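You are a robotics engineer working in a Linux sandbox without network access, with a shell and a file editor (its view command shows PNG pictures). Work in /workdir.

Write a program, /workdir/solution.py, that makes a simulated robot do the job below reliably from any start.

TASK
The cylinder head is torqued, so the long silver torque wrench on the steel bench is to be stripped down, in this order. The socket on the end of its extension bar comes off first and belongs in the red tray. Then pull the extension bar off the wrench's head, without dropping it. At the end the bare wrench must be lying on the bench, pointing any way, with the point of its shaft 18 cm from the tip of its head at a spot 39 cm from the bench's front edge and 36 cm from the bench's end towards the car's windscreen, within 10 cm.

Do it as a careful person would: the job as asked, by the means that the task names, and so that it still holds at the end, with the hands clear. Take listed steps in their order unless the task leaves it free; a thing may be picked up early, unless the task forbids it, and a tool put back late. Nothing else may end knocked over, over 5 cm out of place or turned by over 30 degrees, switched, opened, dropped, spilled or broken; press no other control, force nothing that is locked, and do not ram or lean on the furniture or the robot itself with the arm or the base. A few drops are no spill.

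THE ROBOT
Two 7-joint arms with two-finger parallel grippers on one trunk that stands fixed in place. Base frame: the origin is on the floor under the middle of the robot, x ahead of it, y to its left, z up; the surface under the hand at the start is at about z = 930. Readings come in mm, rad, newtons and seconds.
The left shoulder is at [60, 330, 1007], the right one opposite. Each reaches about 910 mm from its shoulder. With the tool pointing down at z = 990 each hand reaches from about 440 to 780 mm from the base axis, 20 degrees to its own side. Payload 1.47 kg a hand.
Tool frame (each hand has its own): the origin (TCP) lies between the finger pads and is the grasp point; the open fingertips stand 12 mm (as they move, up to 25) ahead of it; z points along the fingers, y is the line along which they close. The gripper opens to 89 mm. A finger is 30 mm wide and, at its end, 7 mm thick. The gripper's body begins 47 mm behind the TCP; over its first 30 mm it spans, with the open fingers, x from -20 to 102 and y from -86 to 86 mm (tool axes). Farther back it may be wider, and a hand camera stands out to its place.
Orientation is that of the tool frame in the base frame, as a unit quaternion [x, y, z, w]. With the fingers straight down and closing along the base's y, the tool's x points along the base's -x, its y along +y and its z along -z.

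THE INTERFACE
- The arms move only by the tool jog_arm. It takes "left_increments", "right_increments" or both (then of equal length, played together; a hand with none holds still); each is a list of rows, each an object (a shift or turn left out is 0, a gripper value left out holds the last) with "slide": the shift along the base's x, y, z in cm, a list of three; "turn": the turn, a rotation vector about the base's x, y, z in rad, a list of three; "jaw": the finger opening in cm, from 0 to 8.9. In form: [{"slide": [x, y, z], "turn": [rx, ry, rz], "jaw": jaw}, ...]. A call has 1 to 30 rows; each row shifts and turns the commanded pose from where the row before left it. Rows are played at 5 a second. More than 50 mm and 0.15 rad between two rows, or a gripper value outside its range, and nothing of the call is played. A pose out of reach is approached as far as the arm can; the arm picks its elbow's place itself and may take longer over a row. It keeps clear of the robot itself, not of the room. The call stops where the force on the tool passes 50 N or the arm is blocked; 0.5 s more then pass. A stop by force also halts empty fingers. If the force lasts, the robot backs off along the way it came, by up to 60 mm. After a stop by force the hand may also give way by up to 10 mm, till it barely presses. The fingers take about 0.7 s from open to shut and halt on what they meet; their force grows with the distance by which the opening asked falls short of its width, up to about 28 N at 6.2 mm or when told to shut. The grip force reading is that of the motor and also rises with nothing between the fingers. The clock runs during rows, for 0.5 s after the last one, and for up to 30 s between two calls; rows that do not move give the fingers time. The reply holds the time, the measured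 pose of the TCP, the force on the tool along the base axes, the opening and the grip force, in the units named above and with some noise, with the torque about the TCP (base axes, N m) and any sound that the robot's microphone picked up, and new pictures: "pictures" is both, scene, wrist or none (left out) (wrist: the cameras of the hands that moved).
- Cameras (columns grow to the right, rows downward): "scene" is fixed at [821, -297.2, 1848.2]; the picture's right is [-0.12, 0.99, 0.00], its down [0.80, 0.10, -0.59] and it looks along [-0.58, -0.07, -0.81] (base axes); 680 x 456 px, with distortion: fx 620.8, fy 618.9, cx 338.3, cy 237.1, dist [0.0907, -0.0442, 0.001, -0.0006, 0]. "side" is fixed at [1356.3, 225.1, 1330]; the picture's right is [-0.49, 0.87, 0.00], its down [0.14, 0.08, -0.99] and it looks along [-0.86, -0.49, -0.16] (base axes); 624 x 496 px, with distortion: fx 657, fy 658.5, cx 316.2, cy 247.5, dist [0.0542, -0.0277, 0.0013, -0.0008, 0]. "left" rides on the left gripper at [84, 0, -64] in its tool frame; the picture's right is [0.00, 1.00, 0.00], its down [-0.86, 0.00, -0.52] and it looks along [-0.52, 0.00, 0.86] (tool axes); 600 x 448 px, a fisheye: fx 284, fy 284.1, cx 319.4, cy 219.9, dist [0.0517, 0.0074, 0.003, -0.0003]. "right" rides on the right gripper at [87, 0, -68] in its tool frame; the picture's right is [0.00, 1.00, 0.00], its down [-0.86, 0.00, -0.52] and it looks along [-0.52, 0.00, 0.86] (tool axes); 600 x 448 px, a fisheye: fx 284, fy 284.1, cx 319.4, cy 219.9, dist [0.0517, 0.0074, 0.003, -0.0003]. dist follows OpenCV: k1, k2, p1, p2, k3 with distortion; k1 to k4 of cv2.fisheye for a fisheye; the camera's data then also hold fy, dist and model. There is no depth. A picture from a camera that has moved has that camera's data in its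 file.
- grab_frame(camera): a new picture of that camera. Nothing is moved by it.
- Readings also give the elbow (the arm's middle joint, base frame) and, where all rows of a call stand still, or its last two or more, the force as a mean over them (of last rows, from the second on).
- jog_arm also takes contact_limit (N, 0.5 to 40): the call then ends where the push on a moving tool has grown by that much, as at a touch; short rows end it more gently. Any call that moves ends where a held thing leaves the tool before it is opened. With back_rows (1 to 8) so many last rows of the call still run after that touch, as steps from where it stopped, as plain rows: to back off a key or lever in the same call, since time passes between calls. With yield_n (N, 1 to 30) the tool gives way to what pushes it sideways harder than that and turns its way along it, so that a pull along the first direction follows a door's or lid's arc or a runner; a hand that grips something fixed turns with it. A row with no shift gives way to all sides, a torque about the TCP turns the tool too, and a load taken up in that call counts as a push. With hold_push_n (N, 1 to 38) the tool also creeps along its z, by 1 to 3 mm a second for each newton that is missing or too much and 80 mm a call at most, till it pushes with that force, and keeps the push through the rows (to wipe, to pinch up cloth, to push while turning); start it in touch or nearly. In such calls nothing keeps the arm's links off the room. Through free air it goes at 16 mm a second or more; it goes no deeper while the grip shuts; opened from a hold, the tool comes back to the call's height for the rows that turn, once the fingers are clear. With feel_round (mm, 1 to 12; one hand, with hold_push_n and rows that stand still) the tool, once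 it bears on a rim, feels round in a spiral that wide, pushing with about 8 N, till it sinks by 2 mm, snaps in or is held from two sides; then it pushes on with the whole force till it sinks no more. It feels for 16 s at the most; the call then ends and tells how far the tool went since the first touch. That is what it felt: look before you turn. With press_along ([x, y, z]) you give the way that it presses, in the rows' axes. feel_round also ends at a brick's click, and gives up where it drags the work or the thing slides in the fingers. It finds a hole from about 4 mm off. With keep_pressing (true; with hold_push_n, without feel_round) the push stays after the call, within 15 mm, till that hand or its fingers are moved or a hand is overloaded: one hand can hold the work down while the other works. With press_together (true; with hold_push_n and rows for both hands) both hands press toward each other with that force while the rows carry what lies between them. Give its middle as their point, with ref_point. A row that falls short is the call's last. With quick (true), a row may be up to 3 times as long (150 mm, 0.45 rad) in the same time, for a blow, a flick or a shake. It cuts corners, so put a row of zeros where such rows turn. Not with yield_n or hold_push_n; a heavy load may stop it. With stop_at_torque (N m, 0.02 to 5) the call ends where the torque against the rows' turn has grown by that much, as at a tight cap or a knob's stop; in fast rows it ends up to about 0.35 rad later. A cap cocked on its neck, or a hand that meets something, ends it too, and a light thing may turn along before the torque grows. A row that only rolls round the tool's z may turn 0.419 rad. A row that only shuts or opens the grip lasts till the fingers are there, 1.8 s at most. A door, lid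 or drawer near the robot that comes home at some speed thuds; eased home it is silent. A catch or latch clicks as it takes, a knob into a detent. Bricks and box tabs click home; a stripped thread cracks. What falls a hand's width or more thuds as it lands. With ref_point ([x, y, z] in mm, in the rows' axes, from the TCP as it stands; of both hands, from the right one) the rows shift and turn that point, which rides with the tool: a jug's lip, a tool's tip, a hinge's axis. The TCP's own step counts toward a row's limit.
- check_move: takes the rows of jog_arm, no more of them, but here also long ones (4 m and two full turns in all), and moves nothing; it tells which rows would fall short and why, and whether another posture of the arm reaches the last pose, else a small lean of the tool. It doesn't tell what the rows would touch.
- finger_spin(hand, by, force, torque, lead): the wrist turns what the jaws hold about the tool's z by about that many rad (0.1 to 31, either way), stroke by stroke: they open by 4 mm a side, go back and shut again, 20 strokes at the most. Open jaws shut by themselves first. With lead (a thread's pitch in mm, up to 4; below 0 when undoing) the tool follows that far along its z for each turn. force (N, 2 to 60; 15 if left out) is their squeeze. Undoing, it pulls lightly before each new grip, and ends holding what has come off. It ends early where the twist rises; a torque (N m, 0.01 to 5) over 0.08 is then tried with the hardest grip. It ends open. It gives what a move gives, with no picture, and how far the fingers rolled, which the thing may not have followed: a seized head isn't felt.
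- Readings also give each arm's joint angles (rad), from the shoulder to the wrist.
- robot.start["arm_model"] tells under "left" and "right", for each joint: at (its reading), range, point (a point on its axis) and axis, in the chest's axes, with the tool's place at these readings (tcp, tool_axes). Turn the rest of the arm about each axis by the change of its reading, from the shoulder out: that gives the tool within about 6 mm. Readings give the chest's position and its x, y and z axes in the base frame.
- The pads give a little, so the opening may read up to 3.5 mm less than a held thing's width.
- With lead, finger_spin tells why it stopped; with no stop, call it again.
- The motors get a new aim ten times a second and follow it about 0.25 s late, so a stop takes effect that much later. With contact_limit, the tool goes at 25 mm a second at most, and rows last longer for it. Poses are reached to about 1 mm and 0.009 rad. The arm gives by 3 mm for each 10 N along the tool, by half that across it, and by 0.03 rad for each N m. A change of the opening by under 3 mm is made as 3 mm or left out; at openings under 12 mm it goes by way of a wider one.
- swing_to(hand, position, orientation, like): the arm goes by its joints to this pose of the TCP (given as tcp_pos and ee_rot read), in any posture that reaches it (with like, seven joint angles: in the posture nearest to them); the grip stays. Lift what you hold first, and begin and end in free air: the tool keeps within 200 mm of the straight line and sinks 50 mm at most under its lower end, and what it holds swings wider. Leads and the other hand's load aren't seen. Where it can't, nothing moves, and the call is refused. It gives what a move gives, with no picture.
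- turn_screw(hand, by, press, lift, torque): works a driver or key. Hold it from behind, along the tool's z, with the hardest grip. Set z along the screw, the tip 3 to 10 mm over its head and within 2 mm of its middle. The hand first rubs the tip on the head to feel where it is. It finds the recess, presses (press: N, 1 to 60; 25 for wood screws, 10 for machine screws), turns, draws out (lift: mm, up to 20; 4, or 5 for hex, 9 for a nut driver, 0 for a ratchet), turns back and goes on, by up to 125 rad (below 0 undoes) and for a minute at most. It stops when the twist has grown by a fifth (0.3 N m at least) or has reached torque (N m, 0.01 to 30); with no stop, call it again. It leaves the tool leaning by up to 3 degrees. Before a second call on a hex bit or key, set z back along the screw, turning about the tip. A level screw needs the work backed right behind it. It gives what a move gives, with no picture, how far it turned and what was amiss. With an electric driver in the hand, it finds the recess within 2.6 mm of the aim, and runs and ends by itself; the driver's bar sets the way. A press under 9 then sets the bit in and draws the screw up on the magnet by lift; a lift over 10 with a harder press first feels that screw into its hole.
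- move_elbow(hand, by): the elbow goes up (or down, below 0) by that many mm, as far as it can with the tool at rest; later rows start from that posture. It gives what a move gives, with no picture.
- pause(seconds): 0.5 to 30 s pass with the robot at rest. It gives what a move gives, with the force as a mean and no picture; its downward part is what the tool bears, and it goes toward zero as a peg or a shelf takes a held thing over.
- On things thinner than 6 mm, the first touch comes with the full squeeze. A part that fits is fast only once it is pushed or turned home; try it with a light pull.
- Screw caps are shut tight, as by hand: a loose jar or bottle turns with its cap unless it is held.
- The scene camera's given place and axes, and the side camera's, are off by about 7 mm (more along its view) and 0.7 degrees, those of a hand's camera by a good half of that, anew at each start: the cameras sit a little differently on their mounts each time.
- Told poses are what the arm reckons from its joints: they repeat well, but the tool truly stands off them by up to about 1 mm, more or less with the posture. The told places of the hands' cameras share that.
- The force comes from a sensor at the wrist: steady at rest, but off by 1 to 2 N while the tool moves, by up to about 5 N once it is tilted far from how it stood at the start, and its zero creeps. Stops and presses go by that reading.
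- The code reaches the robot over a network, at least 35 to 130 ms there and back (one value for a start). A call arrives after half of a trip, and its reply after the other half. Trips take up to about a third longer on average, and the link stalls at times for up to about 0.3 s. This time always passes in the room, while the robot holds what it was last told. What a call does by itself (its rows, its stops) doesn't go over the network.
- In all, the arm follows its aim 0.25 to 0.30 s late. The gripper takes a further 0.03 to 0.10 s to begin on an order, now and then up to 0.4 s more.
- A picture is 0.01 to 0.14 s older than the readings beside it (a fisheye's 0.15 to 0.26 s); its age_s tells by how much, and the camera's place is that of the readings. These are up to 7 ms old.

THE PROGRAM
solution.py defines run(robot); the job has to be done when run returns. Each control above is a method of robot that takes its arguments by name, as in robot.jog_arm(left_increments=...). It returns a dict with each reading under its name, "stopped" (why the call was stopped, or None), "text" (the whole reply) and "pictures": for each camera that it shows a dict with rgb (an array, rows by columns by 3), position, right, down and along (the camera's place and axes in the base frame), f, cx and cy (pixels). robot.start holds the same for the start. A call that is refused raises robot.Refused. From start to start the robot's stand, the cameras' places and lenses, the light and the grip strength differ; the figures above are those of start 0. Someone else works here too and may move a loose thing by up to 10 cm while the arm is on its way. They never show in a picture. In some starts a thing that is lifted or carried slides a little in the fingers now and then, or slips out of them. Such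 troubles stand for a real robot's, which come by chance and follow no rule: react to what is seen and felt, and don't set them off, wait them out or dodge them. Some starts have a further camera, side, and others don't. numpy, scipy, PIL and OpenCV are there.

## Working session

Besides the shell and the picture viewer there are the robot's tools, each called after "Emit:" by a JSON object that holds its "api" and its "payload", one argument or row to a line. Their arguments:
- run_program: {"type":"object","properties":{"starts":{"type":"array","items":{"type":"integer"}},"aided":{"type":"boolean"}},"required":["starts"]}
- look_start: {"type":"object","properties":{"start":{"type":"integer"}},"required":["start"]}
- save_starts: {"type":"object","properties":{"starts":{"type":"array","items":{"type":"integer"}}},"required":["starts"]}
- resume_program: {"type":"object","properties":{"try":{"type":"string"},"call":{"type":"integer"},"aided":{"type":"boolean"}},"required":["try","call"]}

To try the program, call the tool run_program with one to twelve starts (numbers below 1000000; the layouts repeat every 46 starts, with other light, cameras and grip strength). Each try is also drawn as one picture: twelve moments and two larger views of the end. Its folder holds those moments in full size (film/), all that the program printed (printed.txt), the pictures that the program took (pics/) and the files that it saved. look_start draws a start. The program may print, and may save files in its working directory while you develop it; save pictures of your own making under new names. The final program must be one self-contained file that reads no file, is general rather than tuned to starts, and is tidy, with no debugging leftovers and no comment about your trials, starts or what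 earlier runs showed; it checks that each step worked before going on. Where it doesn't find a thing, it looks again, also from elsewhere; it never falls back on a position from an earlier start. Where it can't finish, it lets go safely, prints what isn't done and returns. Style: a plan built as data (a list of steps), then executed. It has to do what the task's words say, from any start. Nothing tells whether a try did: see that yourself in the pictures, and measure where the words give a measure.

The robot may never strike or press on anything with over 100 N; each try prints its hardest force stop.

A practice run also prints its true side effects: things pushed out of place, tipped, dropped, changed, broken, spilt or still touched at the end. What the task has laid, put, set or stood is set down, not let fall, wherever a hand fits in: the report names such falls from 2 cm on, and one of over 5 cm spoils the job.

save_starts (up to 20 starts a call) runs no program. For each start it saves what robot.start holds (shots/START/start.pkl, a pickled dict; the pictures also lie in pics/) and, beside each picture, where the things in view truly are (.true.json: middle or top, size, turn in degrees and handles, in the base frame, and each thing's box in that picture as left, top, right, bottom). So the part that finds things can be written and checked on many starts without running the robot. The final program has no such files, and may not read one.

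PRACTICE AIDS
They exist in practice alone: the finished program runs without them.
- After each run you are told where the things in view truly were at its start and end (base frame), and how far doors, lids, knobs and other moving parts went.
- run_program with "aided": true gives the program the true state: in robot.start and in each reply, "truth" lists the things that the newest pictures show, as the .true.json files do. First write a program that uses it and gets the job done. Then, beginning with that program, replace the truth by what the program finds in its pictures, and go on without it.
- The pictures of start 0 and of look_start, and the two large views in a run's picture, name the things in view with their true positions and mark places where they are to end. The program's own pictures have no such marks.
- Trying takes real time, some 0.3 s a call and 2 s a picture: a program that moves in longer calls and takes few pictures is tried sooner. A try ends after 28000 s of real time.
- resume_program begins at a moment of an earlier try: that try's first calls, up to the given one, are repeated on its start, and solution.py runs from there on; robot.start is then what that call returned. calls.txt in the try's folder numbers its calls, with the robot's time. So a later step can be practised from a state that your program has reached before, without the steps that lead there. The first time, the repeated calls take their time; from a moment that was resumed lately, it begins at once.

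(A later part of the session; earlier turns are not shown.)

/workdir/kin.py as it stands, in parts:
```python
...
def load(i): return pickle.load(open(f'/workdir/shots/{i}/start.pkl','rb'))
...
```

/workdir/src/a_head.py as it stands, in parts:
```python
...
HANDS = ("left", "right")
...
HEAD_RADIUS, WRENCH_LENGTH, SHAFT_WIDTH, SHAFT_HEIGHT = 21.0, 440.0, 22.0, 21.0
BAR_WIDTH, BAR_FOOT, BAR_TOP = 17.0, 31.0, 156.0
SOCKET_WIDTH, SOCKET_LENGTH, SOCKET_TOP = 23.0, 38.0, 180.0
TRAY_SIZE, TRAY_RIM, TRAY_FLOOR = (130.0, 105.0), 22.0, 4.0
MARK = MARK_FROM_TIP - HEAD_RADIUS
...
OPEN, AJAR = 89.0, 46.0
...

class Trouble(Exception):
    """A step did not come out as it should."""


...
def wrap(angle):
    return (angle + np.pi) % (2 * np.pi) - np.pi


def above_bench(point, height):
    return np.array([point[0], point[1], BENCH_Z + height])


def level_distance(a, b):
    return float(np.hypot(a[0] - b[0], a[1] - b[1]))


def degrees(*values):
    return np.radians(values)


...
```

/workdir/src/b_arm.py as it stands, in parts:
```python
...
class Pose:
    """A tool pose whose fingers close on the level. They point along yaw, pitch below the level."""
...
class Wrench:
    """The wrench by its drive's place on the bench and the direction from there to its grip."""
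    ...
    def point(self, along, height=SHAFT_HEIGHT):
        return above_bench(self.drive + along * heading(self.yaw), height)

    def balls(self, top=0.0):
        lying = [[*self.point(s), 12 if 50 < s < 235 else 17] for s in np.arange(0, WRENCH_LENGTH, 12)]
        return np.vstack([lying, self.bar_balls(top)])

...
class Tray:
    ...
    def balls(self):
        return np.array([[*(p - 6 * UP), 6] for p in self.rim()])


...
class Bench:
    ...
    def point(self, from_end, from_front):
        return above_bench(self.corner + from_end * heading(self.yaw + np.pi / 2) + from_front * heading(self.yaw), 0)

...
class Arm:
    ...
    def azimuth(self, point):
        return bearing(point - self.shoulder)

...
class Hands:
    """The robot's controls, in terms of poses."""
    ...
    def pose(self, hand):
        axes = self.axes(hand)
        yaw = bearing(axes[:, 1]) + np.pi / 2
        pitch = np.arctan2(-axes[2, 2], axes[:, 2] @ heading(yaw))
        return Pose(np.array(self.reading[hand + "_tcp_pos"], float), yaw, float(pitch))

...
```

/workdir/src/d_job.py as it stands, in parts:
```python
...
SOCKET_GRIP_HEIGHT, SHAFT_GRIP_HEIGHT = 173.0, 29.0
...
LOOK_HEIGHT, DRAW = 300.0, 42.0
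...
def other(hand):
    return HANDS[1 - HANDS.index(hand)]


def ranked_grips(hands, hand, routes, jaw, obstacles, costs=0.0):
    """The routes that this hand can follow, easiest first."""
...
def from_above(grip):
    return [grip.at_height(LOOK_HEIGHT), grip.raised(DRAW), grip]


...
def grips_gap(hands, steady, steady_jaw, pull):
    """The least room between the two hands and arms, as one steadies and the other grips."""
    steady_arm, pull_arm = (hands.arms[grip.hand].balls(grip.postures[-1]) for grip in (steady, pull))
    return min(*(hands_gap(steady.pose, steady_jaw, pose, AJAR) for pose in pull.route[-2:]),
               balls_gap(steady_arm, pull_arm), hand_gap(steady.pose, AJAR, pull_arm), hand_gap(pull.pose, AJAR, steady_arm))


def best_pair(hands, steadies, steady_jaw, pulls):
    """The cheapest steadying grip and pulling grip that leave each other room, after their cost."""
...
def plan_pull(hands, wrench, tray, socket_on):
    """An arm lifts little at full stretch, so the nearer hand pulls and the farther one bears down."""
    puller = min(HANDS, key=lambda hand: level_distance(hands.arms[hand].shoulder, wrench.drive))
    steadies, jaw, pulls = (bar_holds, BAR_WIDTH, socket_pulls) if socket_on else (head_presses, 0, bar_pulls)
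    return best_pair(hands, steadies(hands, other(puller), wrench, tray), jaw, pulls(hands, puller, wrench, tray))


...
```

```bash
cd /workdir && cat src/b_arm.py
```

```text
# ---------------------------------------------------------------- things and poses

@dataclass(frozen=True)
class Pose:
    """A tool pose whose fingers close on the level. They point along yaw, pitch below the level."""
    pos: np.ndarray
    yaw: float
    pitch: float

    @property
    def axes(self):
        ahead, side = heading(self.yaw), -heading(self.yaw + np.pi / 2)
        sin, cos = np.sin(self.pitch), np.cos(self.pitch)
        return np.column_stack([sin * ahead + cos * UP, side, cos * ahead - sin * UP])

    def moved(self, shift):
        return replace(self, pos=self.pos + shift)

    def raised(self, by):
        return self.moved(by * UP)

    def backed(self, by):
        return self.moved(-by * self.axes[:, 2])

    def at_height(self, height):
        return replace(self, pos=above_bench(self.pos, height))


@dataclass(frozen=True)
class Wrench:
    """The wrench by its drive's place on the bench and the direction from there to its grip."""
    drive: np.ndarray
    yaw: float

    def point(self, along, height=SHAFT_HEIGHT):
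        return above_bench(self.drive + along * heading(self.yaw), height)

    def balls(self, top=0.0):
        lying = [[*self.point(s), 12 if 50 < s < 235 else 17] for s in np.arange(0, WRENCH_LENGTH, 12)]
        return np.vstack([lying, self.bar_balls(top)])

    def bar_balls(self, top):
        return np.array([[*self.point(0, h), 11] for h in np.arange(top - 10, BAR_FOOT, -10)]).reshape(-1, 4)


@dataclass(frozen=True)
class Tray:
    middle: np.ndarray
    yaw: float

    def rim(self, count=12):
        a, b = TRAY_SIZE[0] / 2 * heading(self.yaw), TRAY_SIZE[1] / 2 * heading(self.yaw + np.pi / 2)
        run = np.linspace(-1, 1, count)[:, None]
        return above_bench(self.middle, TRAY_RIM) + np.vstack([a + run * b, -a + run * b, b + run * a, -b + run * a])

    def balls(self):
        return np.array([[*(p - 6 * UP), 6] for p in self.rim()])


@dataclass(frozen=True)
class Bench:
    """The bench by its front corner at the windscreen's end and the direction from front to back."""
    corner: np.ndarray
    yaw: float

    def point(self, from_end, from_front):
        return above_bench(self.corner + from_end * heading(self.yaw + np.pi / 2) + from_front * heading(self.yaw), 0)

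    def inset(self, points):
        """How far points lie inside the front edge and the end."""
        offset = points - above_bench(self.corner, 0)
        return np.minimum(offset @ heading(self.yaw), offset @ heading(self.yaw + np.pi / 2))

    @property
    def spot(self):
        return self.point(SPOT_FROM_END, SPOT_FROM_FRONT)


# ---------------------------------------------------------------- the robot's shape and reach

def hand_boxes(jaw):
    """The hand as boxes (low corner, high corner) in its tool frame; the first two are the fingers."""
    half, tip, knuckle = jaw / 2, 25 - 13 * (jaw / OPEN) ** 2, 52 + 0.39 * jaw
    return np.array([
        [[-15, half, -20], [15, half + 10, tip]], [[-15, -half - 10, -20], [15, -half, tip]],
        [[-18, half, -47], [18, half + 26, -20]], [[-18, -half - 26, -47], [18, -half, -20]],
        [[-20, -knuckle, -80], [20, knuckle, -40]], [[-24, -54, -70], [24, 54, -47]],
        [[-38, -54, -150], [38, 54, -70]], [[-42, -42, -275], [42, 42, -150]],
        [[36, -15, -120], [104, 15, -50]], [[-72, -22, -118], [-36, 22, -70]]], float)


def hand_balls(pose, jaw):
    """Points along the edges of the hand's boxes, as balls (x, y, z, radius) of no size."""
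    low, high = hand_boxes(jaw).transpose(1, 0, 2)
    grid = np.stack(np.meshgrid(*[np.linspace(0, 1, 5)] * 3), -1).reshape(-1, 3)
    edges = grid[(grid % 1 == 0).sum(1) >= 2]
    points = (low[:, None] + edges * (high - low)[:, None]).reshape(-1, 3) @ pose.axes.T + pose.pos
    return np.column_stack([points, np.zeros(len(points))])


def hand_gap(pose, jaw, balls):
    """The least distance between the hand and the balls."""
    local = ((balls[:, :3] - pose.pos) @ pose.axes)[:, None]
    boxes = hand_boxes(jaw)
    over = np.maximum(boxes[:, 0] - local, local - boxes[:, 1])
    distance = np.linalg.norm(np.maximum(over, 0), axis=2) + np.minimum(over.max(2), 0)
    return float((distance - balls[:, 3:]).min())


def hands_gap(a, jaw_a, b, jaw_b):
    return min(hand_gap(a, jaw_a, hand_balls(b, jaw_b)), hand_gap(b, jaw_b, hand_balls(a, jaw_a)))


def balls_gap(a, b):
    return float((np.linalg.norm(a[:, None, :3] - b[:, :3], axis=2) - a[:, 3:] - b[:, 3]).min())


class Arm:
    """One arm's kinematics, for many postures at once."""

    def __init__(self, start, hand):
        model = start["arm_model"][hand]
        chest, origin = np.array(start["chest axes"], float), np.array(start["chest position"], float)
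        self.rest = np.array(model["at"])
        self.low, self.high = np.array(model["range"]).T
        self.points = np.array(model["point"]) @ chest + origin
        self.axes = np.array([unit(axis) for axis in model["axis"]]) @ chest
        self.tcp = np.array(model["tcp"]) @ chest + origin
        self.tool = Rotation.from_matrix((np.array(model["tool_axes"]) @ chest).T).as_matrix()
        self.shoulder = self.points[0]
        self.outward = np.sign(self.shoulder[1])
        self.foot = self.balls(self.rest)[:8]

    def forward(self, q):
        """The tool's place and axes, and each joint's point and axis."""
        turn, shift = np.tile(np.eye(3), (len(q), 1, 1)), np.zeros((len(q), 3))
        points, axes = np.empty((2, len(q), 7, 3))
        for j in range(7):
            points[:, j], axes[:, j] = turn @ self.points[j] + shift, turn @ self.axes[j]
            turn = turn @ Rotation.from_rotvec((q[:, j, None] - self.rest[j]) * self.axes[j]).as_matrix()
            shift = points[:, j] - turn @ self.points[j]
        return turn @ self.tcp + shift, turn @ self.tool, points, axes

    def inverse(self, pos, axes, q, rounds):
        """Postures near q that reach the poses, and which of them do."""
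        for _ in range(rounds):
            tcp, tool, points, pivots = self.forward(q)
            twist = Rotation.from_matrix(axes @ tool.transpose(0, 2, 1)).as_rotvec()
            error = np.hstack([(pos - tcp) / 300, twist])
            rates = np.concatenate([np.cross(pivots, tcp[:, None] - points) / 300, pivots], 2)
            step = (rates @ np.linalg.solve(rates.transpose(0, 2, 1) @ rates + 0.002 * np.eye(6), error[..., None]))[..., 0]
            step /= np.maximum(np.abs(step).max(1, keepdims=True) / 0.4, 1)
            q = np.clip(q + step, self.low + 0.05, self.high - 0.05)
        return q, np.linalg.norm(error, axis=1) < 0.006

    def strain(self, q):
        """How awkward postures are: near a limit, stretched, elbow swung aside or wrist near the bench."""
        points = self.forward(q)[2]
        room = np.minimum(q - self.low, self.high - q)
        stretch = np.linalg.norm(points[:, 4] - self.shoulder, axis=1)
        return (3 * short_of(room, 0.6).sum(1) ** 2 + 3 * short_of(650 - stretch, 30) ** 2 + 0.5 * q[:, 2] ** 2
                + 6 * short_of(points[:, 3:5, 2].min(1) - BENCH_Z - 60, 80) ** 2)

    def follow(self, routes, seeds):
        """For each route of poses: its least strain (infinite if out of reach) and the postures along it."""
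        q = np.tile(seeds, (len(routes), 1))
        strain, trail = np.zeros(len(q)), []
        for poses in zip(*routes):
            pos = np.repeat([pose.pos for pose in poses], len(seeds), 0)
            axes = np.repeat([pose.axes for pose in poses], len(seeds), 0)
            q, reached = self.inverse(pos, axes, q, 14 if trail else 35)
            strain = np.maximum(strain, np.where(reached, self.strain(q), np.inf))
            trail.append(q)
        best = strain.reshape(len(routes), -1).argmin(1) + len(seeds) * np.arange(len(routes))
        return strain[best], np.stack(trail, 1)[best]

    def seeds(self, point):
        """Elbow-up postures that face a point, with the wrist bent down or to either side, as first guesses."""
        first = self.azimuth(point) * np.sign(self.axes[0][2])
        wrists = [(0, 1.3, -1.5), (0, 1.3, 1.5), (-1, 0.7, 1), (1, 0.7, -1), (-2, 0.7, 2), (2, 0.7, -2)]
        return np.array([[first, 0.4, 0, 1.5, *wrist] for wrist in wrists])

    def balls(self, q):
        """The arm from its foot to its wrist as balls."""
        points = self.forward(np.array([q]))[2][0]
        links = ((points[0] - 250 * UP, points[0], 62), (points[0], points[3], 62), (points[3], points[4], 54))
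        return np.array([[*p, radius] for a, b, radius in links for p in np.linspace(a, b, 8)])

    def azimuth(self, point):
        return bearing(point - self.shoulder)

    def around(self, azimuth, radius, height):
        return above_bench(self.shoulder + radius * heading(azimuth), height)


# ---------------------------------------------------------------- moving the hands

class Hands:
    """The robot's controls, in terms of poses."""

    def __init__(self, robot):
        self.robot, self.reading = robot, robot.start
        self.arms = {hand: Arm(robot.start, hand) for hand in HANDS}

    def joints(self, hand):
        return np.array(self.reading[hand + "_joint angles"], float)

    def force(self, hand):
        return np.array(self.reading[hand + "_force"], float)

    def width(self, hand):
        return self.reading[hand + "_gripper_width"]

    def axes(self, hand):
        return Rotation.from_quat(self.reading[hand + "_ee_rot"]).as_matrix()

    def pose(self, hand):
        axes = self.axes(hand)
        yaw = bearing(axes[:, 1]) + np.pi / 2
        pitch = np.arctan2(-axes[2, 2], axes[:, 2] @ heading(yaw))
        return Pose(np.array(self.reading[hand + "_tcp_pos"], float), yaw, float(pitch))

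    def balls(self, hand):
        """The arm and its hand as they stand."""
        return np.vstack([self.arms[hand].balls(self.joints(hand)), hand_balls(self.pose(hand), self.width(hand))])

    def path(self, hand, route, stride):
        """Poses one row apart along a route. The yaw turns the way round that the last joint allows."""
        arm, q = self.arms[hand], self.joints(hand)
        last = self.pose(hand)
        rolled = arm.azimuth(last.pos) + q[6] * arm.forward(q[None])[3][0, 6, 2]
        last = replace(last, yaw=rolled + wrap(last.yaw - rolled))
        poses = []
        for goal in route:
            facing = arm.azimuth(goal.pos)
            goal = replace(goal, yaw=facing + wrap(goal.yaw - facing))
            turn = np.hypot(goal.yaw - last.yaw, goal.pitch - last.pitch)
            count = int(np.ceil(max(np.linalg.norm(goal.pos - last.pos) / stride, turn / 0.12, 1)))
            poses += [Pose(last.pos + s * (goal.pos - last.pos), last.yaw + s * (goal.yaw - last.yaw),
                           last.pitch + s * (goal.pitch - last.pitch)) for s in np.arange(1, count + 1) / count]
            last = goal
        return poses

    def rows(self, hand, poses, jaw):
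        pos, axes, rows = self.pose(hand).pos, self.axes(hand), []
        for pose in poses:
            rows.append({"slide": ((pose.pos - pos) / 10).tolist(),
                         "turn": Rotation.from_matrix(pose.axes @ axes.T).as_rotvec().tolist()})
            pos, axes = pose.pos, pose.axes
        if jaw is not None:
            rows[0]["jaw"] = jaw / 10
        return rows

    def play(self, rows, **options):
        """Play each hand's rows together; tells why the robot stopped early, if it did."""
        count = max(map(len, rows.values()))
        rows = {hand: own + [{}] * (count - len(own)) for hand, own in rows.items()}
        for first in range(0, count, 30):
            part = {hand + "_increments": own[first:first + 30] for hand, own in rows.items()}
            self.reading = self.robot.jog_arm(**part, **options)
            if self.reading["stopped"]:
                return self.reading["stopped"]
        return None

    def go_together(self, routes, jaw=None, stride=40.0, **options):
        rows = {hand: self.rows(hand, self.path(hand, route, stride), jaw) for hand, route in routes.items()}
        stopped = self.play(rows, **options)
        if stopped:
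            raise Trouble(stopped)
        for hand, route in routes.items():
            if np.linalg.norm(self.pose(hand).pos - route[-1].pos) > 15:
                raise Trouble(f"the {hand} hand did not get where it was sent")

    def go(self, hand, *route, **options):
        self.go_together({hand: route}, **options)

    def creep(self, hand, goal):
        """A slow last approach that ends at any touch."""
        self.go(hand, goal, stride=8.0, contact_limit=8)

    def lower(self, hand, depth, touch):
        """Go down until something is felt; tells whether it was."""
        count = int(np.ceil(depth / 3))
        return bool(self.play({hand: [{"slide": [0, 0, -depth / count / 10]}] * count}, contact_limit=touch))

    def nudge(self, shifts, count=1):
        """Shift the hands' aims, which under load is not the same as their places, and let them settle."""
        return self.play({hand: [{"slide": (np.asarray(shift) / count / 10).tolist()}] * count + [{}, {}]
                          for hand, shift in shifts.items()})

    def set_jaw(self, hand, jaw):
        self.play({hand: [{"jaw": jaw / 10}, {}, {}]})

    def holds(self, hand, width):
        return -4.0 < self.width(hand) - width < 3.0

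    def swing(self, hand, pose, posture):
        self.reading = self.robot.swing_to(hand=hand, position=pose.pos.tolist(), like=posture.tolist(),
                                           orientation=Rotation.from_matrix(pose.axes).as_quat().tolist())
        if self.reading["stopped"]:
            raise Trouble(self.reading["stopped"])

    def picture(self, hand):
        """A wrist picture, taken once the hand is at rest."""
        self.reading = self.robot.pause(seconds=0.5)
        return self.robot.grab_frame(camera=hand)["pictures"][hand]


def crowding(gap, wanted):
    """The cost of passing something with this gap."""
    return 6 * short_of(gap, wanted) ** 2 if gap > 3 else np.inf


def easiest(hands, hand, routes, jaw, obstacles, costs=None):
    """Of the routes from where the hand stands, the one that is best within reach and clear."""
    arm = hands.arms[hand]
    paths = [hands.path(hand, route, 30.0) for route in routes]
    paths = [[path[i] for i in np.linspace(0, len(path) - 1, 15)[1:].round().astype(int)] for path in paths]
    strain, trails = arm.follow(paths, hands.joints(hand)[None])
    cost = strain + (0 if costs is None else np.asarray(costs))
    best, least = None, np.inf
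    for k in np.argsort(cost):
        if cost[k] >= least:
            break
        gap = min(min(hand_gap(pose, jaw, obstacles), balls_gap(arm.balls(q), obstacles))
                  for pose, q in zip(paths[k], trails[k]))
        if cost[k] + crowding(gap, 25) < least:
            best, least = routes[k], cost[k] + crowding(gap, 25)
    if best is None:
        raise Trouble(f"the {hand} hand has no clear way there")
    return best
```

```bash
cd /workdir && cat src/d_job.py
```

```text
# ---------------------------------------------------------------- choosing two grips that fit together

SOCKET_GRIP_HEIGHT, SHAFT_GRIP_HEIGHT = 173.0, 29.0
BAR_HOLD_HEIGHT, BAR_PULL_HEIGHT, BAR_AHEAD = 96.0, 118.0, 10.0
LOOK_HEIGHT, DRAW = 300.0, 42.0


@dataclass(frozen=True)
class Grip:
    """A way to take hold: poses from free air to the grip itself, and a posture for each."""
    hand: str
    route: list
    postures: np.ndarray
    cost: float

    @property
    def pose(self):
        return self.route[-1]


def other(hand):
    return HANDS[1 - HANDS.index(hand)]


def ranked_grips(hands, hand, routes, jaw, obstacles, costs=0.0):
    """The routes that this hand can follow, easiest first."""
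    arm, partner = hands.arms[hand], hands.arms[other(hand)]
    feet = np.vstack([partner.foot, arm.foot])
    strain, trails = arm.follow([route[::-1] for route in routes], arm.seeds(routes[0][-1].pos))
    grips = []
    for route, trail, cost in zip(routes, trails, strain + costs):
        if cost < 8:
            gap = min(min(hand_gap(pose, AJAR, feet), balls_gap(arm.balls(q), partner.foot))
                      for pose, q in zip(route, trail[::-1]))
            cost += crowding(gap, 40) + crowding(hand_gap(route[-1], jaw, obstacles), 10)
            grips.append(Grip(hand, route, trail[::-1], cost))
    return sorted((grip for grip in grips if grip.cost < 8), key=lambda grip: grip.cost)


def from_own_side(arm, ready, grip):
    """A route that comes in low from the arm's own side, under the other arm."""
    azimuth, aside = arm.azimuth(ready.pos), 0.25 * arm.outward
    gate = replace(grip, pos=arm.around(azimuth, min(level_distance(ready.pos, arm.shoulder), 580), 170))
    return [Pose(arm.around(aside, 540, 320), aside + grip.yaw - azimuth, grip.pitch), gate, ready, grip]


def from_above(grip):
    return [grip.at_height(LOOK_HEIGHT), grip.raised(DRAW), grip]


def bar_holds(hands, hand, wrench, tray):
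    """Nearly level grips on the bar, under the socket."""
    arm, middle = hands.arms[hand], wrench.point(0, BAR_HOLD_HEIGHT)
    yaws = arm.azimuth(middle) + degrees(-60, -52, -44, -36, -28, -22, -17, 17, 22, 28, 36, 44, 52, 60)
    poses = [Pose(middle - BAR_AHEAD * heading(yaw), yaw, pitch) for yaw in yaws for pitch in degrees(4, 9)]
    routes = [from_own_side(arm, pose.backed(75).raised(10), pose) for pose in poses]
    return ranked_grips(hands, hand, routes, AJAR, np.vstack([tray.balls(), wrench.balls()]))


def socket_pulls(hands, hand, wrench, tray):
    """Grips on the socket from above, leaning as far as the reach needs."""
    top = wrench.point(0, SOCKET_GRIP_HEIGHT)
    poses = [Pose(top, hands.arms[hand].azimuth(top) + skew, pitch)
             for skew in np.radians(np.arange(-135, 136, 15)) for pitch in degrees(50, 58, 66, 78, 90, 102)]
    leans = np.array([(pose.pitch - np.pi / 2) ** 2 for pose in poses])
    return ranked_grips(hands, hand, [from_above(pose) for pose in poses], AJAR, tray.balls(), 0.5 * leans)


def head_presses(hands, hand, wrench, tray):
    """Poses in which the shut fingertips rest on the flat of the head, behind the drive."""
    arm, flat = hands.arms[hand], wrench.point(PRESS_AT, BAR_FOOT)
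    poses = [Pose(flat, arm.azimuth(flat) + skew, pitch)
             for skew in np.radians(np.arange(-60, 61, 10)) for pitch in degrees(26, 31, 37, 44, 52)]
    poses = [pose.moved(-pose.axes @ FINGERTIP) for pose in poses]
    routes = [from_own_side(arm, pose.moved(35 * UP - 70 * heading(pose.yaw)), pose) for pose in poses]
    bar = wrench.bar_balls(BAR_TOP + DRAW)
    costs = np.array([crowding(hand_gap(pose, 0, bar), 14) for pose in poses])
    return ranked_grips(hands, hand, routes, 0, tray.balls(), costs)


def bar_pulls(hands, hand, wrench, tray):
    """Slanting grips on the bar, from which a quarter turn of the hand lays it flat."""
    middle = wrench.point(0, BAR_PULL_HEIGHT)
    poses = [Pose(middle, hands.arms[hand].azimuth(middle) + skew, pitch).backed(BAR_AHEAD)
             for skew in np.radians(np.arange(-130, 131, 10)) for pitch in degrees(5, 13, 21)]
    return ranked_grips(hands, hand, [from_above(pose) for pose in poses], AJAR, np.vstack([tray.balls(), wrench.balls()]))


def grips_gap(hands, steady, steady_jaw, pull):
    """The least room between the two hands and arms, as one steadies and the other grips."""
    steady_arm, pull_arm = (hands.arms[grip.hand].balls(grip.postures[-1]) for grip in (steady, pull))
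    return min(*(hands_gap(steady.pose, steady_jaw, pose, AJAR) for pose in pull.route[-2:]),
               balls_gap(steady_arm, pull_arm), hand_gap(steady.pose, AJAR, pull_arm), hand_gap(pull.pose, AJAR, steady_arm))


def best_pair(hands, steadies, steady_jaw, pulls):
    """The cheapest steadying grip and pulling grip that leave each other room, after their cost."""
    best = (np.inf, None, None)
    for steady in steadies[:16]:
        for pull in pulls[:60]:
            if steady.cost + pull.cost >= best[0]:
                break
            cost = steady.cost + pull.cost + crowding(grips_gap(hands, steady, steady_jaw, pull), 22)
            if cost < best[0]:
                best = (cost, steady, pull)
    return best


def plan_pull(hands, wrench, tray, socket_on):
    """An arm lifts little at full stretch, so the nearer hand pulls and the farther one bears down."""
    puller = min(HANDS, key=lambda hand: level_distance(hands.arms[hand].shoulder, wrench.drive))
    steadies, jaw, pulls = (bar_holds, BAR_WIDTH, socket_pulls) if socket_on else (head_presses, 0, bar_pulls)
    return best_pair(hands, steadies(hands, other(puller), wrench, tray), jaw, pulls(hands, puller, wrench, tray))


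# ---------------------------------------------------------------- the job

class Job:
    """What is known of the bench and the parts, and the actions that the plan is made of."""

    def __init__(self, robot):
        self.hands = Hands(robot)
        self.bench = self.tray = self.wrench = None
        self.clutter = np.empty((0, 3))
        self.bar_hand = self.top_hand = self.level = self.upper = None
        self.stack = SOCKET_TOP

    # ---- looking

    def rest_pose(self, hand, azimuth=None):
        arm = self.hands.arms[hand]
        azimuth = 0.25 * arm.outward if azimuth is None else azimuth
        return Pose(arm.around(azimuth, 330, 380), azimuth, np.radians(68))

    def survey(self):
        pictures = []
        for azimuth in degrees(0, -48, 48):
            self.hands.go_together({hand: [self.rest_pose(hand, azimuth)] for hand in HANDS}, jaw=OPEN)
            pictures += [self.hands.picture(hand) for hand in HANDS]
        self.hands.go_together({hand: [self.rest_pose(hand)] for hand in HANDS})
        self.bench, self.tray, self.wrench, self.clutter = stub_survey(self, pictures)
        shoulders = [self.hands.arms[hand].shoulder for hand in HANDS]
        self.top_hand = HANDS[int(np.argmin([level_distance(s, self.bench.spot) for s in shoulders]))]
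        self.bar_hand = other(self.top_hand)

    def obstacles(self, hand):
        return np.vstack([self.hands.balls(other(hand)), self.wrench.balls(self.stack)])

    def look_at(self, hand, target, skew=0.0):
        """A picture of the target from above, with the hand turned by about skew from facing it."""
        facing, routes, costs = self.hands.arms[hand].azimuth(target), [], []
        for share in (1.0, 0.6, 0.2):
            for pitch in degrees(45, 55, 65, 75, 85):
                pose = Pose(target, facing + share * skew, pitch)
                pose = pose.moved(-30 * pose.axes[:, 0])
                pose = pose.backed((BENCH_Z + LOOK_HEIGHT - pose.pos[2]) / np.sin(pitch))
                routes.append([self.hands.pose(hand).at_height(LOOK_HEIGHT), pose])
                costs.append(1 - share + 2 * (pitch - 1.25) ** 2)
        self.hands.go(hand, *easiest(self.hands, hand, routes, OPEN, self.obstacles(hand), costs), jaw=OPEN)
        return self.hands.picture(hand)

    def study_wrench(self):
        top = self.wrench.point(0, self.stack)
        pictures = [self.look_at(self.top_hand, self.wrench.point(MARK))]
        pictures += [self.look_at(self.top_hand, top, skew) for skew in degrees(-70, 70)]
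        self.wrench = stub_wrench(self, pictures)

    # ---- two hands

    def choose_grips(self):
        hands, wrench = self.hands, self.wrench
        levels = bar_grips(hands, self.bar_hand, wrench, self.tray)
        if self.stack == SOCKET_TOP:
            cost, self.level, self.upper = best_pair(hands, levels, socket_grips(hands, self.top_hand, wrench, self.tray))
        else:
            bar = wrench.balls(BAR_TOP + DRAW)[len(wrench.balls()):]
            cost, self.level, self.upper = best_pair(hands, levels, shaft_grips(hands, self.top_hand, wrench, self.tray), bar)
        debug_grips(self, cost)
        if self.level is None:
            raise Trouble("the two hands cannot both get at the wrench")

    def take_bar(self):
        hands, hand = self.hands, self.bar_hand
        standby, gate, ready, grip = self.level.route
        hands.go(self.top_hand, hands.pose(self.top_hand).at_height(LOOK_HEIGHT), self.upper.route[0].at_height(LOOK_HEIGHT))
        hands.swing(hand, standby, self.level.postures[0])
        debug(self, "standby", hand, self.level.postures[0])
        hands.go(hand, gate, ready, jaw=OPEN)
        debug(self, "ready", hand, self.level.postures[2])
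        now = stub_wrench(self, [hands.picture(self.top_hand), hands.picture(hand)])
        if level_distance(now.drive, self.wrench.drive) > 6:
            self.wrench = now
            hands.go(hand, gate, standby)
            raise Trouble("the wrench has been moved")
        hands.go(hand, grip.backed(45), jaw=AJAR)
        hands.creep(hand, grip)
        hands.set_jaw(hand, 0)
        debug(self, "bar", hand, self.level.postures[3])
        if not hands.holds(hand, BAR_WIDTH):
            raise Trouble("the bar is not in the fingers")

    def take_upper(self, width):
        hands, hand, grip = self.hands, self.top_hand, self.upper.pose
        hands.go(hand, self.upper.route[0], grip.backed(45) if width == SOCKET_WIDTH else grip.raised(45), jaw=AJAR - 8)
        hands.picture(hand)
        hands.creep(hand, grip)
        hands.set_jaw(hand, 0)
        debug(self, "upper", hand, self.upper.postures[-1])
        if not hands.holds(hand, width):
            raise Trouble("the fingers did not close on the part")

    def pull_apart(self, puller, holder, lever):
        """One hand pulls up while the other bears down, so that the wrench stays on the bench."""
        hands = self.hands
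        free = {hand: hands.force(hand)[2] for hand in HANDS}
        floor = hands.pose(puller).pos[2]
        raised, pressed, peak = 0.0, 0.0, 0.0
        pull = push = 0.0
        while pull < 44 and raised < 60:
            press = float(np.clip(0.5 * (lever * (pull + 2) - push), 0, 3)) if push < 42 else 0.0
            hands.nudge({puller: 2.5 * UP, holder: -press * UP})
            raised, pressed = raised + 2.5, pressed + press
            pull, push = free[puller] - hands.force(puller)[2], hands.force(holder)[2] - free[holder]
            risen, peak = hands.pose(puller).pos[2] - floor, max(peak, pull)
            print("   pull", round(raised, 1), round(pressed, 1), "F", round(pull, 1), round(push, 1), "risen", round(risen, 1), round(hands.pose(holder).pos[2], 1), hands.width(puller), hands.reading["stopped"])
            if risen > 10 and pull < 5:
                hands.nudge({puller: max(DRAW - raised, 0) * UP, holder: pressed * UP}, 3)
                print("PEAK", puller, round(peak, 1))
                return
        hands.nudge({puller: -raised * UP, holder: pressed * UP}, 3)
        raise Trouble("the part did not come off")

    # ---- the socket

    def pull_socket(self):
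        self.take_upper(SOCKET_WIDTH)
        self.pull_apart(self.top_hand, self.bar_hand, 1.0)
        if not self.hands.holds(self.top_hand, SOCKET_WIDTH):
            raise Trouble("the socket slipped out of the fingers")
        self.stack = BAR_TOP

    def leave_bar(self):
        standby, gate, ready, _ = self.level.route
        self.hands.set_jaw(self.bar_hand, AJAR)
        self.hands.go(self.bar_hand, ready, stride=20.0)
        self.hands.go(self.bar_hand, gate, standby)

    def put_socket(self):
        hands, hand = self.hands, self.top_hand
        now, hang = hands.pose(hand), SOCKET_GRIP_HEIGHT - SOCKET_TOP + SOCKET_LENGTH
        routes, costs = [], []
        for turn in np.radians(np.arange(-180, 180, 20)):
            over = Pose(above_bench(self.tray.middle, 130), now.yaw + turn, now.pitch)
            routes.append([replace(now, pos=now.pos + 0.4 * (over.pos - now.pos) * [1, 1, 0]), over, over.at_height(TRAY_FLOOR + hang)])
            costs.append(0.1 * abs(turn))
        aside, over, down = easiest(hands, hand, routes, AJAR, self.obstacles(hand), costs)
        hands.go(hand, aside, over, stride=25.0)
        debug(self, "over tray", hand)
        self.tray = stub_tray(self, [hands.picture(hand)])
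        down = replace(down, pos=above_bench(self.tray.middle, TRAY_FLOOR + hang))
        hands.go(hand, down.raised(35), down.raised(14), stride=15.0)
        print("touch", hands.lower(hand, 24, 3), hands.pose(hand).pos)
        hands.set_jaw(hand, AJAR - 8)
        hands.go(hand, down.raised(120))
        hands.picture(hand)

    # ---- the bar

    def pull_bar(self):
        self.take_upper(SHAFT_WIDTH)
        held_at = level_distance(self.upper.pose.pos, self.wrench.drive)
        self.pull_apart(self.bar_hand, self.top_hand, WRENCH_LENGTH / (WRENCH_LENGTH - held_at) * 0.8)
        if not self.hands.holds(self.bar_hand, BAR_WIDTH):
            raise Trouble("the bar slipped out of the fingers")
        self.stack = 0.0

    def lay_bar(self):
        hands, hand, arm = self.hands, self.bar_hand, self.hands.arms[self.bar_hand]
        now = hands.pose(hand)
        placed = Wrench(self.bench.spot - MARK * heading(self.wrench.yaw), self.wrench.yaw)
        taken = np.vstack([self.clutter, self.tray.rim(), self.wrench.balls()[:, :3], placed.balls()[:, :3]])
        routes, costs = [], []
        for from_end in np.arange(90, 1000, 35):
            for from_front in np.arange(90, 400, 35):
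                spot = self.bench.point(from_end, from_front)
                if not 400 < level_distance(spot, arm.shoulder) < 680:
                    continue
                for skew in degrees(-40, 0, 40):
                    yaw = arm.azimuth(spot) + skew
                    line = spot + np.linspace(-65, 65, 5)[:, None] * heading(yaw)
                    room = min(np.linalg.norm((line[:, None] - taken)[..., :2], axis=2).min(), self.bench.inset(line).min())
                    if room > 35:
                        over = Pose(above_bench(spot, 140), yaw, now.pitch + np.pi / 2)
                        routes.append([now.backed(90), replace(over, pitch=now.pitch + 0.8), over.at_height(70)])
                        costs.append(6 * short_of(room, 100) ** 2 + level_distance(spot, now.pos) / 500)
        keep = np.argsort(costs)[:60]
        route = easiest(hands, hand, [routes[k] for k in keep], BAR_WIDTH, hands.balls(other(hand)), np.array(costs)[keep])
        hands.go(hand, *route, stride=25.0)
        debug(self, "over lay", hand)
        hands.go(hand, route[-1].at_height(40), stride=12.0)
        print("touch", hands.lower(hand, 24, 3), hands.pose(hand).pos)
        hands.set_jaw(hand, AJAR)
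        hands.go(hand, route[-1].at_height(150))
        hands.picture(hand)
        hands.go(hand, route[-1].at_height(230), self.rest_pose(hand), jaw=OPEN)

    # ---- the wrench

    def carry_wrench(self):
        hands, hand = self.hands, self.top_hand
        hands.set_jaw(hand, AJAR - 8)
        grip = replace(self.upper.pose, pos=self.wrench.point(MARK, SHAFT_GRIP_HEIGHT), pitch=np.pi / 2)
        hands.go(hand, hands.pose(hand).raised(40), grip.raised(40))
        hands.creep(hand, grip)
        free = hands.force(hand)
        hands.set_jaw(hand, 0)
        hands.nudge({hand: 22 * UP}, 4)
        debug(self, "lifted", hand)
        print("weight", free - hands.force(hand), hands.reading[hand + "_ft_torque"])
        now, routes, costs = hands.pose(hand), [], []
        for short in np.arange(0, 61, 10):
            goal = self.bench.spot + short * unit((now.pos - self.bench.spot) * [1, 1, 0])
            routes.append([replace(grip, pos=np.array([goal[0], goal[1], now.pos[2]]))])
            costs.append(3 * (short / 40) ** 2)
        hands.go(hand, *easiest(hands, hand, routes, SHAFT_WIDTH, hands.balls(other(hand)), costs), stride=15.0)
        debug(self, "carried", hand)
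        hands.nudge({hand: -22 * UP}, 8)
        debug(self, "set", hand)
        hands.set_jaw(hand, AJAR)
        here = hands.pose(hand)
        hands.go(hand, here.raised(15), replace(here, pos=here.pos + 100 * UP + 60 * unit((hands.arms[hand].shoulder - here.pos) * [1, 1, 0])))
        self.look_at(hand, self.bench.spot)
        self.look_at(hand, self.tray.middle)


def run(robot):
    job = Job(robot)
    dev_hook(job)
    job.survey()
    for _ in range(3):
        try:
            job.study_wrench()
            job.choose_grips()
            job.take_bar()
            break
        except Trouble as trouble:
            print("TROUBLE", trouble)
    job.pull_socket()
    job.leave_bar()
    job.put_socket()
    job.wrench = stub_wrench(job, [job.look_at(job.top_hand, job.wrench.point(60))])
    job.choose_grips()
    job.take_bar()
    job.pull_bar()
    job.lay_bar()
    job.carry_wrench()
```

```bash
cd /workdir && cat src/x_dev.py && cat t_plan.py && cat kin.py mont.py summ.py
```

```text
# ---------------- dev only
import pickle
KNOWN = {}
LOG = []
def dev_hook(job):
    np.set_printoptions(precision=2, suppress=True, linewidth=170)
    hands = job.hands
    plain = hands.picture
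    def note(r):
        for t in r.get("truth", []):
            key = t["name"] if t["name"] != "cam bearing cap" else t["name"] + str(t["yaw"])
            if key in KNOWN and "centre" in t and np.linalg.norm(np.subtract(t["centre"], KNOWN[key]["centre"])) > 8 and t["name"] not in ("torque wrench grip",):
                print("   MOVED", round(hands.reading["clock"], 1), key, KNOWN[key]["centre"], "->", t["centre"], t.get("yaw"), t.get("tilt"))
            KNOWN[key] = t
    note(hands.robot.start)
    def picture(hand):
        hands.reading = hands.robot.pause(seconds=0.5)
        r = hands.robot.grab_frame(camera=hand)
        p = r["pictures"][hand]
        note(r)
        LOG.append({"hand": hand, "pic": {k: v for k, v in p.items()}, "truth": dict(KNOWN), "stack": job.stack,
                    "reading": {k: v for k, v in hands.reading.items() if k not in ("pictures", "text")}})
        pickle.dump(LOG[-1], open(f"log{len(LOG) - 1:02d}.pkl", "wb"))
        return p
    hands.picture = picture

def stub_wrench(job, pictures):
    yaw = np.radians(KNOWN["torque wrench"]["yaw"])
    bar, body = np.array(KNOWN["extension bar"]["centre"]), np.array(KNOWN["torque wrench"]["centre"])
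    return Wrench(above_bench(bar, 0), bearing(body - bar))

def stub_tray(job, pictures):
    return Tray(above_bench(KNOWN["red tray"]["centre"], 0), np.radians(KNOWN["red tray"]["yaw"]))

def stub_survey(job, pictures):
    m = KNOWN["steel bench middle"]
    yaw = np.radians(m["yaw"] + 90)
    bench = Bench(np.array(m["top"]) - 390 * heading(yaw) - 360 * heading(yaw + np.pi / 2), yaw)
    things = [t["centre"] for k, t in KNOWN.items() if "centre" in t and not any(w in k for w in ("wrench", "socket", "extension", "red tray"))]
    return bench, stub_tray(job, pictures), stub_wrench(job, pictures), np.array(things)

def debug(job, tag, hand, planned=None):
    r = job.hands.reading
    print(f"[{r['clock']:.0f}]", tag, hand, r[hand + "_tcp_pos"], "F", r[hand + "_force"], "w", r[hand + "_gripper_width"], "g", r[hand + "_gripper_force"], "q", np.array(r[hand + "_joint angles"]),
          "" if planned is None else planned, "wrist z", job.hands.arms[hand].forward(job.hands.joints(hand)[None])[2][0, 4, 2].round())

def debug_grips(job, cost):
    if job.level is None:
        print("no grips"); return
    az = job.hands.arms[job.level.hand].azimuth(job.wrench.drive); az2 = job.hands.arms[job.upper.hand].azimuth(job.wrench.drive)
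    print("grips", round(cost, 2), "level", np.degrees([wrap(job.level.pose.yaw - az), job.level.pose.pitch]), round(job.level.cost, 2), "upper", np.degrees([wrap(job.upper.pose.yaw - az2), job.upper.pose.pitch]),
          round(level_distance(job.upper.pose.pos, job.wrench.drive)), round(job.upper.cost, 2), "gap", round(grips_gap(job.hands, job.level, job.upper, None)))
from solution import *
from kin import load
import time, types
np.set_printoptions(precision=2,suppress=True,linewidth=170)
def show(hands,w,r,on):
    cost,st,pu=r
    if st is None: print('   none'); return
    f=lambda g:(g.hand,np.degrees([wrap(g.pose.yaw-hands.arms[g.hand].azimuth(w.drive)),g.pose.pitch,g.pose.yaw]).round(),round(g.cost,2),g.postures[-1])
    print('  ',round(cost,2),*f(st),'|',*f(pu),'gap',round(grips_gap(hands,st,BAR_WIDTH if on else 0,pu)))
CASES=[(0,(425,-427),-135,(230,-428)),(1,(356,496),-45,(357,302)),(2,(602,49),-90,(465,-90))]
if __name__=='__main__':
  for i,bar,yaw,tr in CASES:
    hands=Hands(types.SimpleNamespace(start=load(i)))
    w=Wrench(above_bench(bar,0),np.radians(yaw)); tray=Tray(above_bench(tr,0),np.radians(yaw))
    for on in (True,False):
        t=time.time(); r=plan_pull(hands,w,tray,on); print(i,on,round(time.time()-t,1)); show(hands,w,r,on)
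import numpy as np, pickle
from scipy.spatial.transform import Rotation as Rot
def load(i): return pickle.load(open(f'/workdir/shots/{i}/start.pkl','rb'))
def project(cam,P):
    P=np.asarray(P,float); d=P-cam['position']
    x,y,z=d@cam['right'],d@cam['down'],d@cam['along']
    k=cam['dist']
    if cam['model']=='fisheye':
        r=np.hypot(x,y)+1e-9; t=np.arctan2(r,z); t2=t*t
        s=t*(1+t2*(k[0]+t2*(k[1]+t2*(k[2]+t2*k[3]))))/r
        a,b=x*s,y*s
    else:
        x,y=x/z,y/z; r2=x*x+y*y; s=1+r2*(k[0]+r2*(k[1]+r2*k[4]))
        a=x*s+2*k[2]*x*y+k[3]*(r2+2*x*x); b=y*s+k[2]*(r2+2*y*y)+2*k[3]*x*y
    return np.stack([cam['cx']+cam['f']*a,cam['cy']+cam['fy']*b],-1)
import sys, cv2, numpy as np
def mont(ims, cols, scale=1.0, labels=None):
    ims=[cv2.resize(i,None,fx=scale,fy=scale,interpolation=cv2.INTER_AREA if scale<1 else cv2.INTER_CUBIC) for i in ims]
    h=max(i.shape[0] for i in ims); w=max(i.shape[1] for i in ims)
    rows=(len(ims)+cols-1)//cols
    out=np.zeros((rows*h,cols*w,3),np.uint8)
    for k,i in enumerate(ims):
        i=i.copy()
        if labels: cv2.putText(i,str(labels[k]),(4,16),0,0.55,(0,255,255),2)
        out[k//cols*h:k//cols*h+i.shape[0],k%cols*w:k%cols*w+i.shape[1]]=i
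    return out
import pickle, json, glob, numpy as np, os
for i in range(46):
    if not os.path.exists(f'shots/{i}'): continue
    s=pickle.load(open(f'shots/{i}/start.pkl','rb'))
    T={}
    for f in glob.glob(f'shots/{i}/pics/*.true.json'):
        for t in json.load(open(f))['things']:
            T.setdefault(t['name'],t)
    g=lambda n,k='centre': T[n][k] if n in T else None
    print(i, 'L',s['left_tcp_pos'],'R',s['right_tcp_pos'],list(s['pictures']), 'scene',s['pictures']['scene']['position'])
    print('    sock',g('socket'),g('socket','size'),'ext',g('extension bar','size'),'wr',g('torque wrench'),g('torque wrench','yaw'),g('torque wrench','size'),'tray',g('red tray'),g('red tray','yaw'),g('red tray','size'),'goal',g('steel bench middle','top'),g('steel bench middle','yaw'), set(T)-{'socket','extension bar','torque wrench','red tray','steel bench middle','cam bearing cap','torque wrench grip'})
```

```bash
cd /workdir && python - <<'E'
import re
s=open('src/d_job.py').read()
top=s[:s.index('# ---------------------------------------------------------------- the job')]
open('src/c_grips.py','w').write(top)
open('src/old_job.txt','w').write(s)
E
python - <<'E'
import re
p='/workdir/src/c_grips.py'
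s=open(p).read()
a=s.index('def socket_pulls'); b=s.index('def head_presses')
s=s[:a]+'''def top_pulls(hands, hand, wrench, tray, part):
    """Grips on a part from above, leaning as far as the reach needs."""
    top = wrench.point(0, part.held_at)
    poses = [Pose(top, hands.arms[hand].azimuth(top) + skew, pitch)
             for skew in np.radians(np.arange(-135, 136, 15)) for pitch in degrees(50, 58, 66, 78, 90, 102, 114)]
    leans = np.array([(pose.pitch - np.pi / 2) ** 2 for pose in poses])
    return ranked_grips(hands, hand, [from_above(pose) for pose in poses], AJAR, tray.balls(), 0.5 * leans)


'''+s[b:]
a=s.index('def bar_pulls'); b=s.index('def grips_gap')
s=s[:a]+s[b:]
a=s.index('def plan_pull')
s=s[:a]+'''def plan_pull(hands, wrench, tray, part):
    """An arm lifts little at full stretch, so the nearer hand pulls and the farther one bears down."""
    puller = min(HANDS, key=lambda hand: level_distance(hands.arms[hand].shoulder, wrench.drive))
    steadies, jaw = (bar_holds, BAR.width) if part is SOCKET else (head_presses, 0)
    return best_pair(hands, steadies(hands, other(puller), wrench, tray), jaw, top_pulls(hands, puller, wrench, tray, part))


'''
s=s.replace('''SOCKET_GRIP_HEIGHT, SHAFT_GRIP_HEIGHT = 173.0, 29.0
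BAR_HOLD_HEIGHT, BAR_PULL_HEIGHT, BAR_AHEAD = 96.0, 118.0, 10.0
''','''SHAFT_GRIP_HEIGHT, BAR_HOLD_HEIGHT, BAR_AHEAD = 29.0, 96.0, 10.0
''').replace('BAR_TOP + DRAW','BAR.top + DRAW').replace('BAR_FOOT','BAR.foot')
open(p,'w').write(s)
p='/workdir/src/a_head.py'
s=open(p).read()
s=s.replace('''BAR_WIDTH, BAR_FOOT, BAR_TOP = 17.0, 31.0, 156.0
SOCKET_WIDTH, SOCKET_LENGTH, SOCKET_TOP = 23.0, 38.0, 180.0
''','').replace('''class Trouble(Exception):''','''@dataclass(frozen=True)
class Part:
    """A part to pull off: its width, and the heights of its ends and of the grip while it is mounted."""
    name: str
    width: float
    foot: float
    top: float
    held_at: float


SOCKET = Part("socket", 23.0, 141.0, 180.0, 173.0)
BAR = Part("extension bar", 17.0, 31.0, 156.0, 143.0)


class Trouble(Exception):''')
open(p,'w').write(s)
p='/workdir/src/b_arm.py'
s=open(p).read().replace('BAR_FOOT','BAR.foot')
open(p,'w').write(s)
E
cd /workdir && cat src/a_head.py src/b_arm.py src/c_grips.py > solution.py && cat > t_plan.py <<'E'
from solution import *
from kin import load
import time, types
np.set_printoptions(precision=2,suppress=True,linewidth=170)
def show(hands,w,r,part):
    cost,st,pu=r
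    if st is None: print('   none'); return
    f=lambda g:(g.hand,np.degrees([wrap(g.pose.yaw-hands.arms[g.hand].azimuth(w.drive)),g.pose.pitch,g.pose.yaw]).round(),round(g.cost,2),g.postures[-1])
    print('  ',round(cost,2),*f(st),'|',*f(pu),'gap',round(grips_gap(hands,st,BAR.width if part is SOCKET else 0,pu)))
CASES=[(0,(425,-427),-135,(230,-428)),(1,(356,496),-45,(357,302)),(2,(602,49),-90,(465,-90))]
if __name__=='__main__':
  for i,bar,yaw,tr in CASES:
    hands=Hands(types.SimpleNamespace(start=load(i)))
    w=Wrench(above_bench(bar,0),np.radians(yaw)); tray=Tray(above_bench(tr,0),np.radians(yaw))
    for part in (SOCKET,BAR):
        t=time.time(); r=plan_pull(hands,w,tray,part); print(i,part.name,round(time.time()-t,1)); show(hands,w,r,part)
E
python t_plan.py; nproc
```

```text
0 socket 0.4
   0.07 left [-28.   4. -92.] 0.07 [ 0.85  0.84  0.28  1.18  1.92  0.58 -2.27] | right [-75.  90. -90.] 0.0 [-0.26 -0.33  0.    1.99  0.    1.49  1.31] gap 33
0 extension bar 0.7
   0.43 left [ 18.  26. -47.] 0.23 [ 1.09  0.87  0.16  1.11 -1.49  0.4   1.54] | right [ 15. 102.   0.] 0.02 [-0.15 -0.17 -0.07  1.89 -0.06  1.62 -0.22] gap 18
1 socket 0.4
   0.26 right [22.  9. 92.] 0.26 [ 1.23  0.97 -0.11  0.92  1.95  0.49 -1.97] | left [60. 90. 89.] 0.0 [-0.52 -0.46  0.01  2.09  0.    1.51  1.04] gap 23
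1 extension bar 0.8
   0.56 right [-2. 31. 68.] 0.29 [ 1.44  0.95 -0.34  1.1   0.88  0.13 -0.62] | left [ 90. 102. 119.] 0.02 [-0.62 -0.46 -0.03  2.18  0.2   1.45  1.41] gap 18
2 socket 1.2
   0.98 right [28.  4. 63.] 0.16 [ 0.33  0.24  0.1   2.07  2.22  0.88 -2.53] | left [-60.  50. -87.] 0.24 [ 0.23  0.25  0.04  1.52  0.7   1.22 -1.46] gap 15
2 extension bar 0.5
   0.34 right [57. 26. 92.] 0.17 [ 0.08  0.44  0.19  1.73  1.21  1.11 -2.04] | left [-45.  58. -72.] 0.16 [ 0.35  0.18 -0.01  1.67  0.53  1.   -1.15] gap 21
2
```

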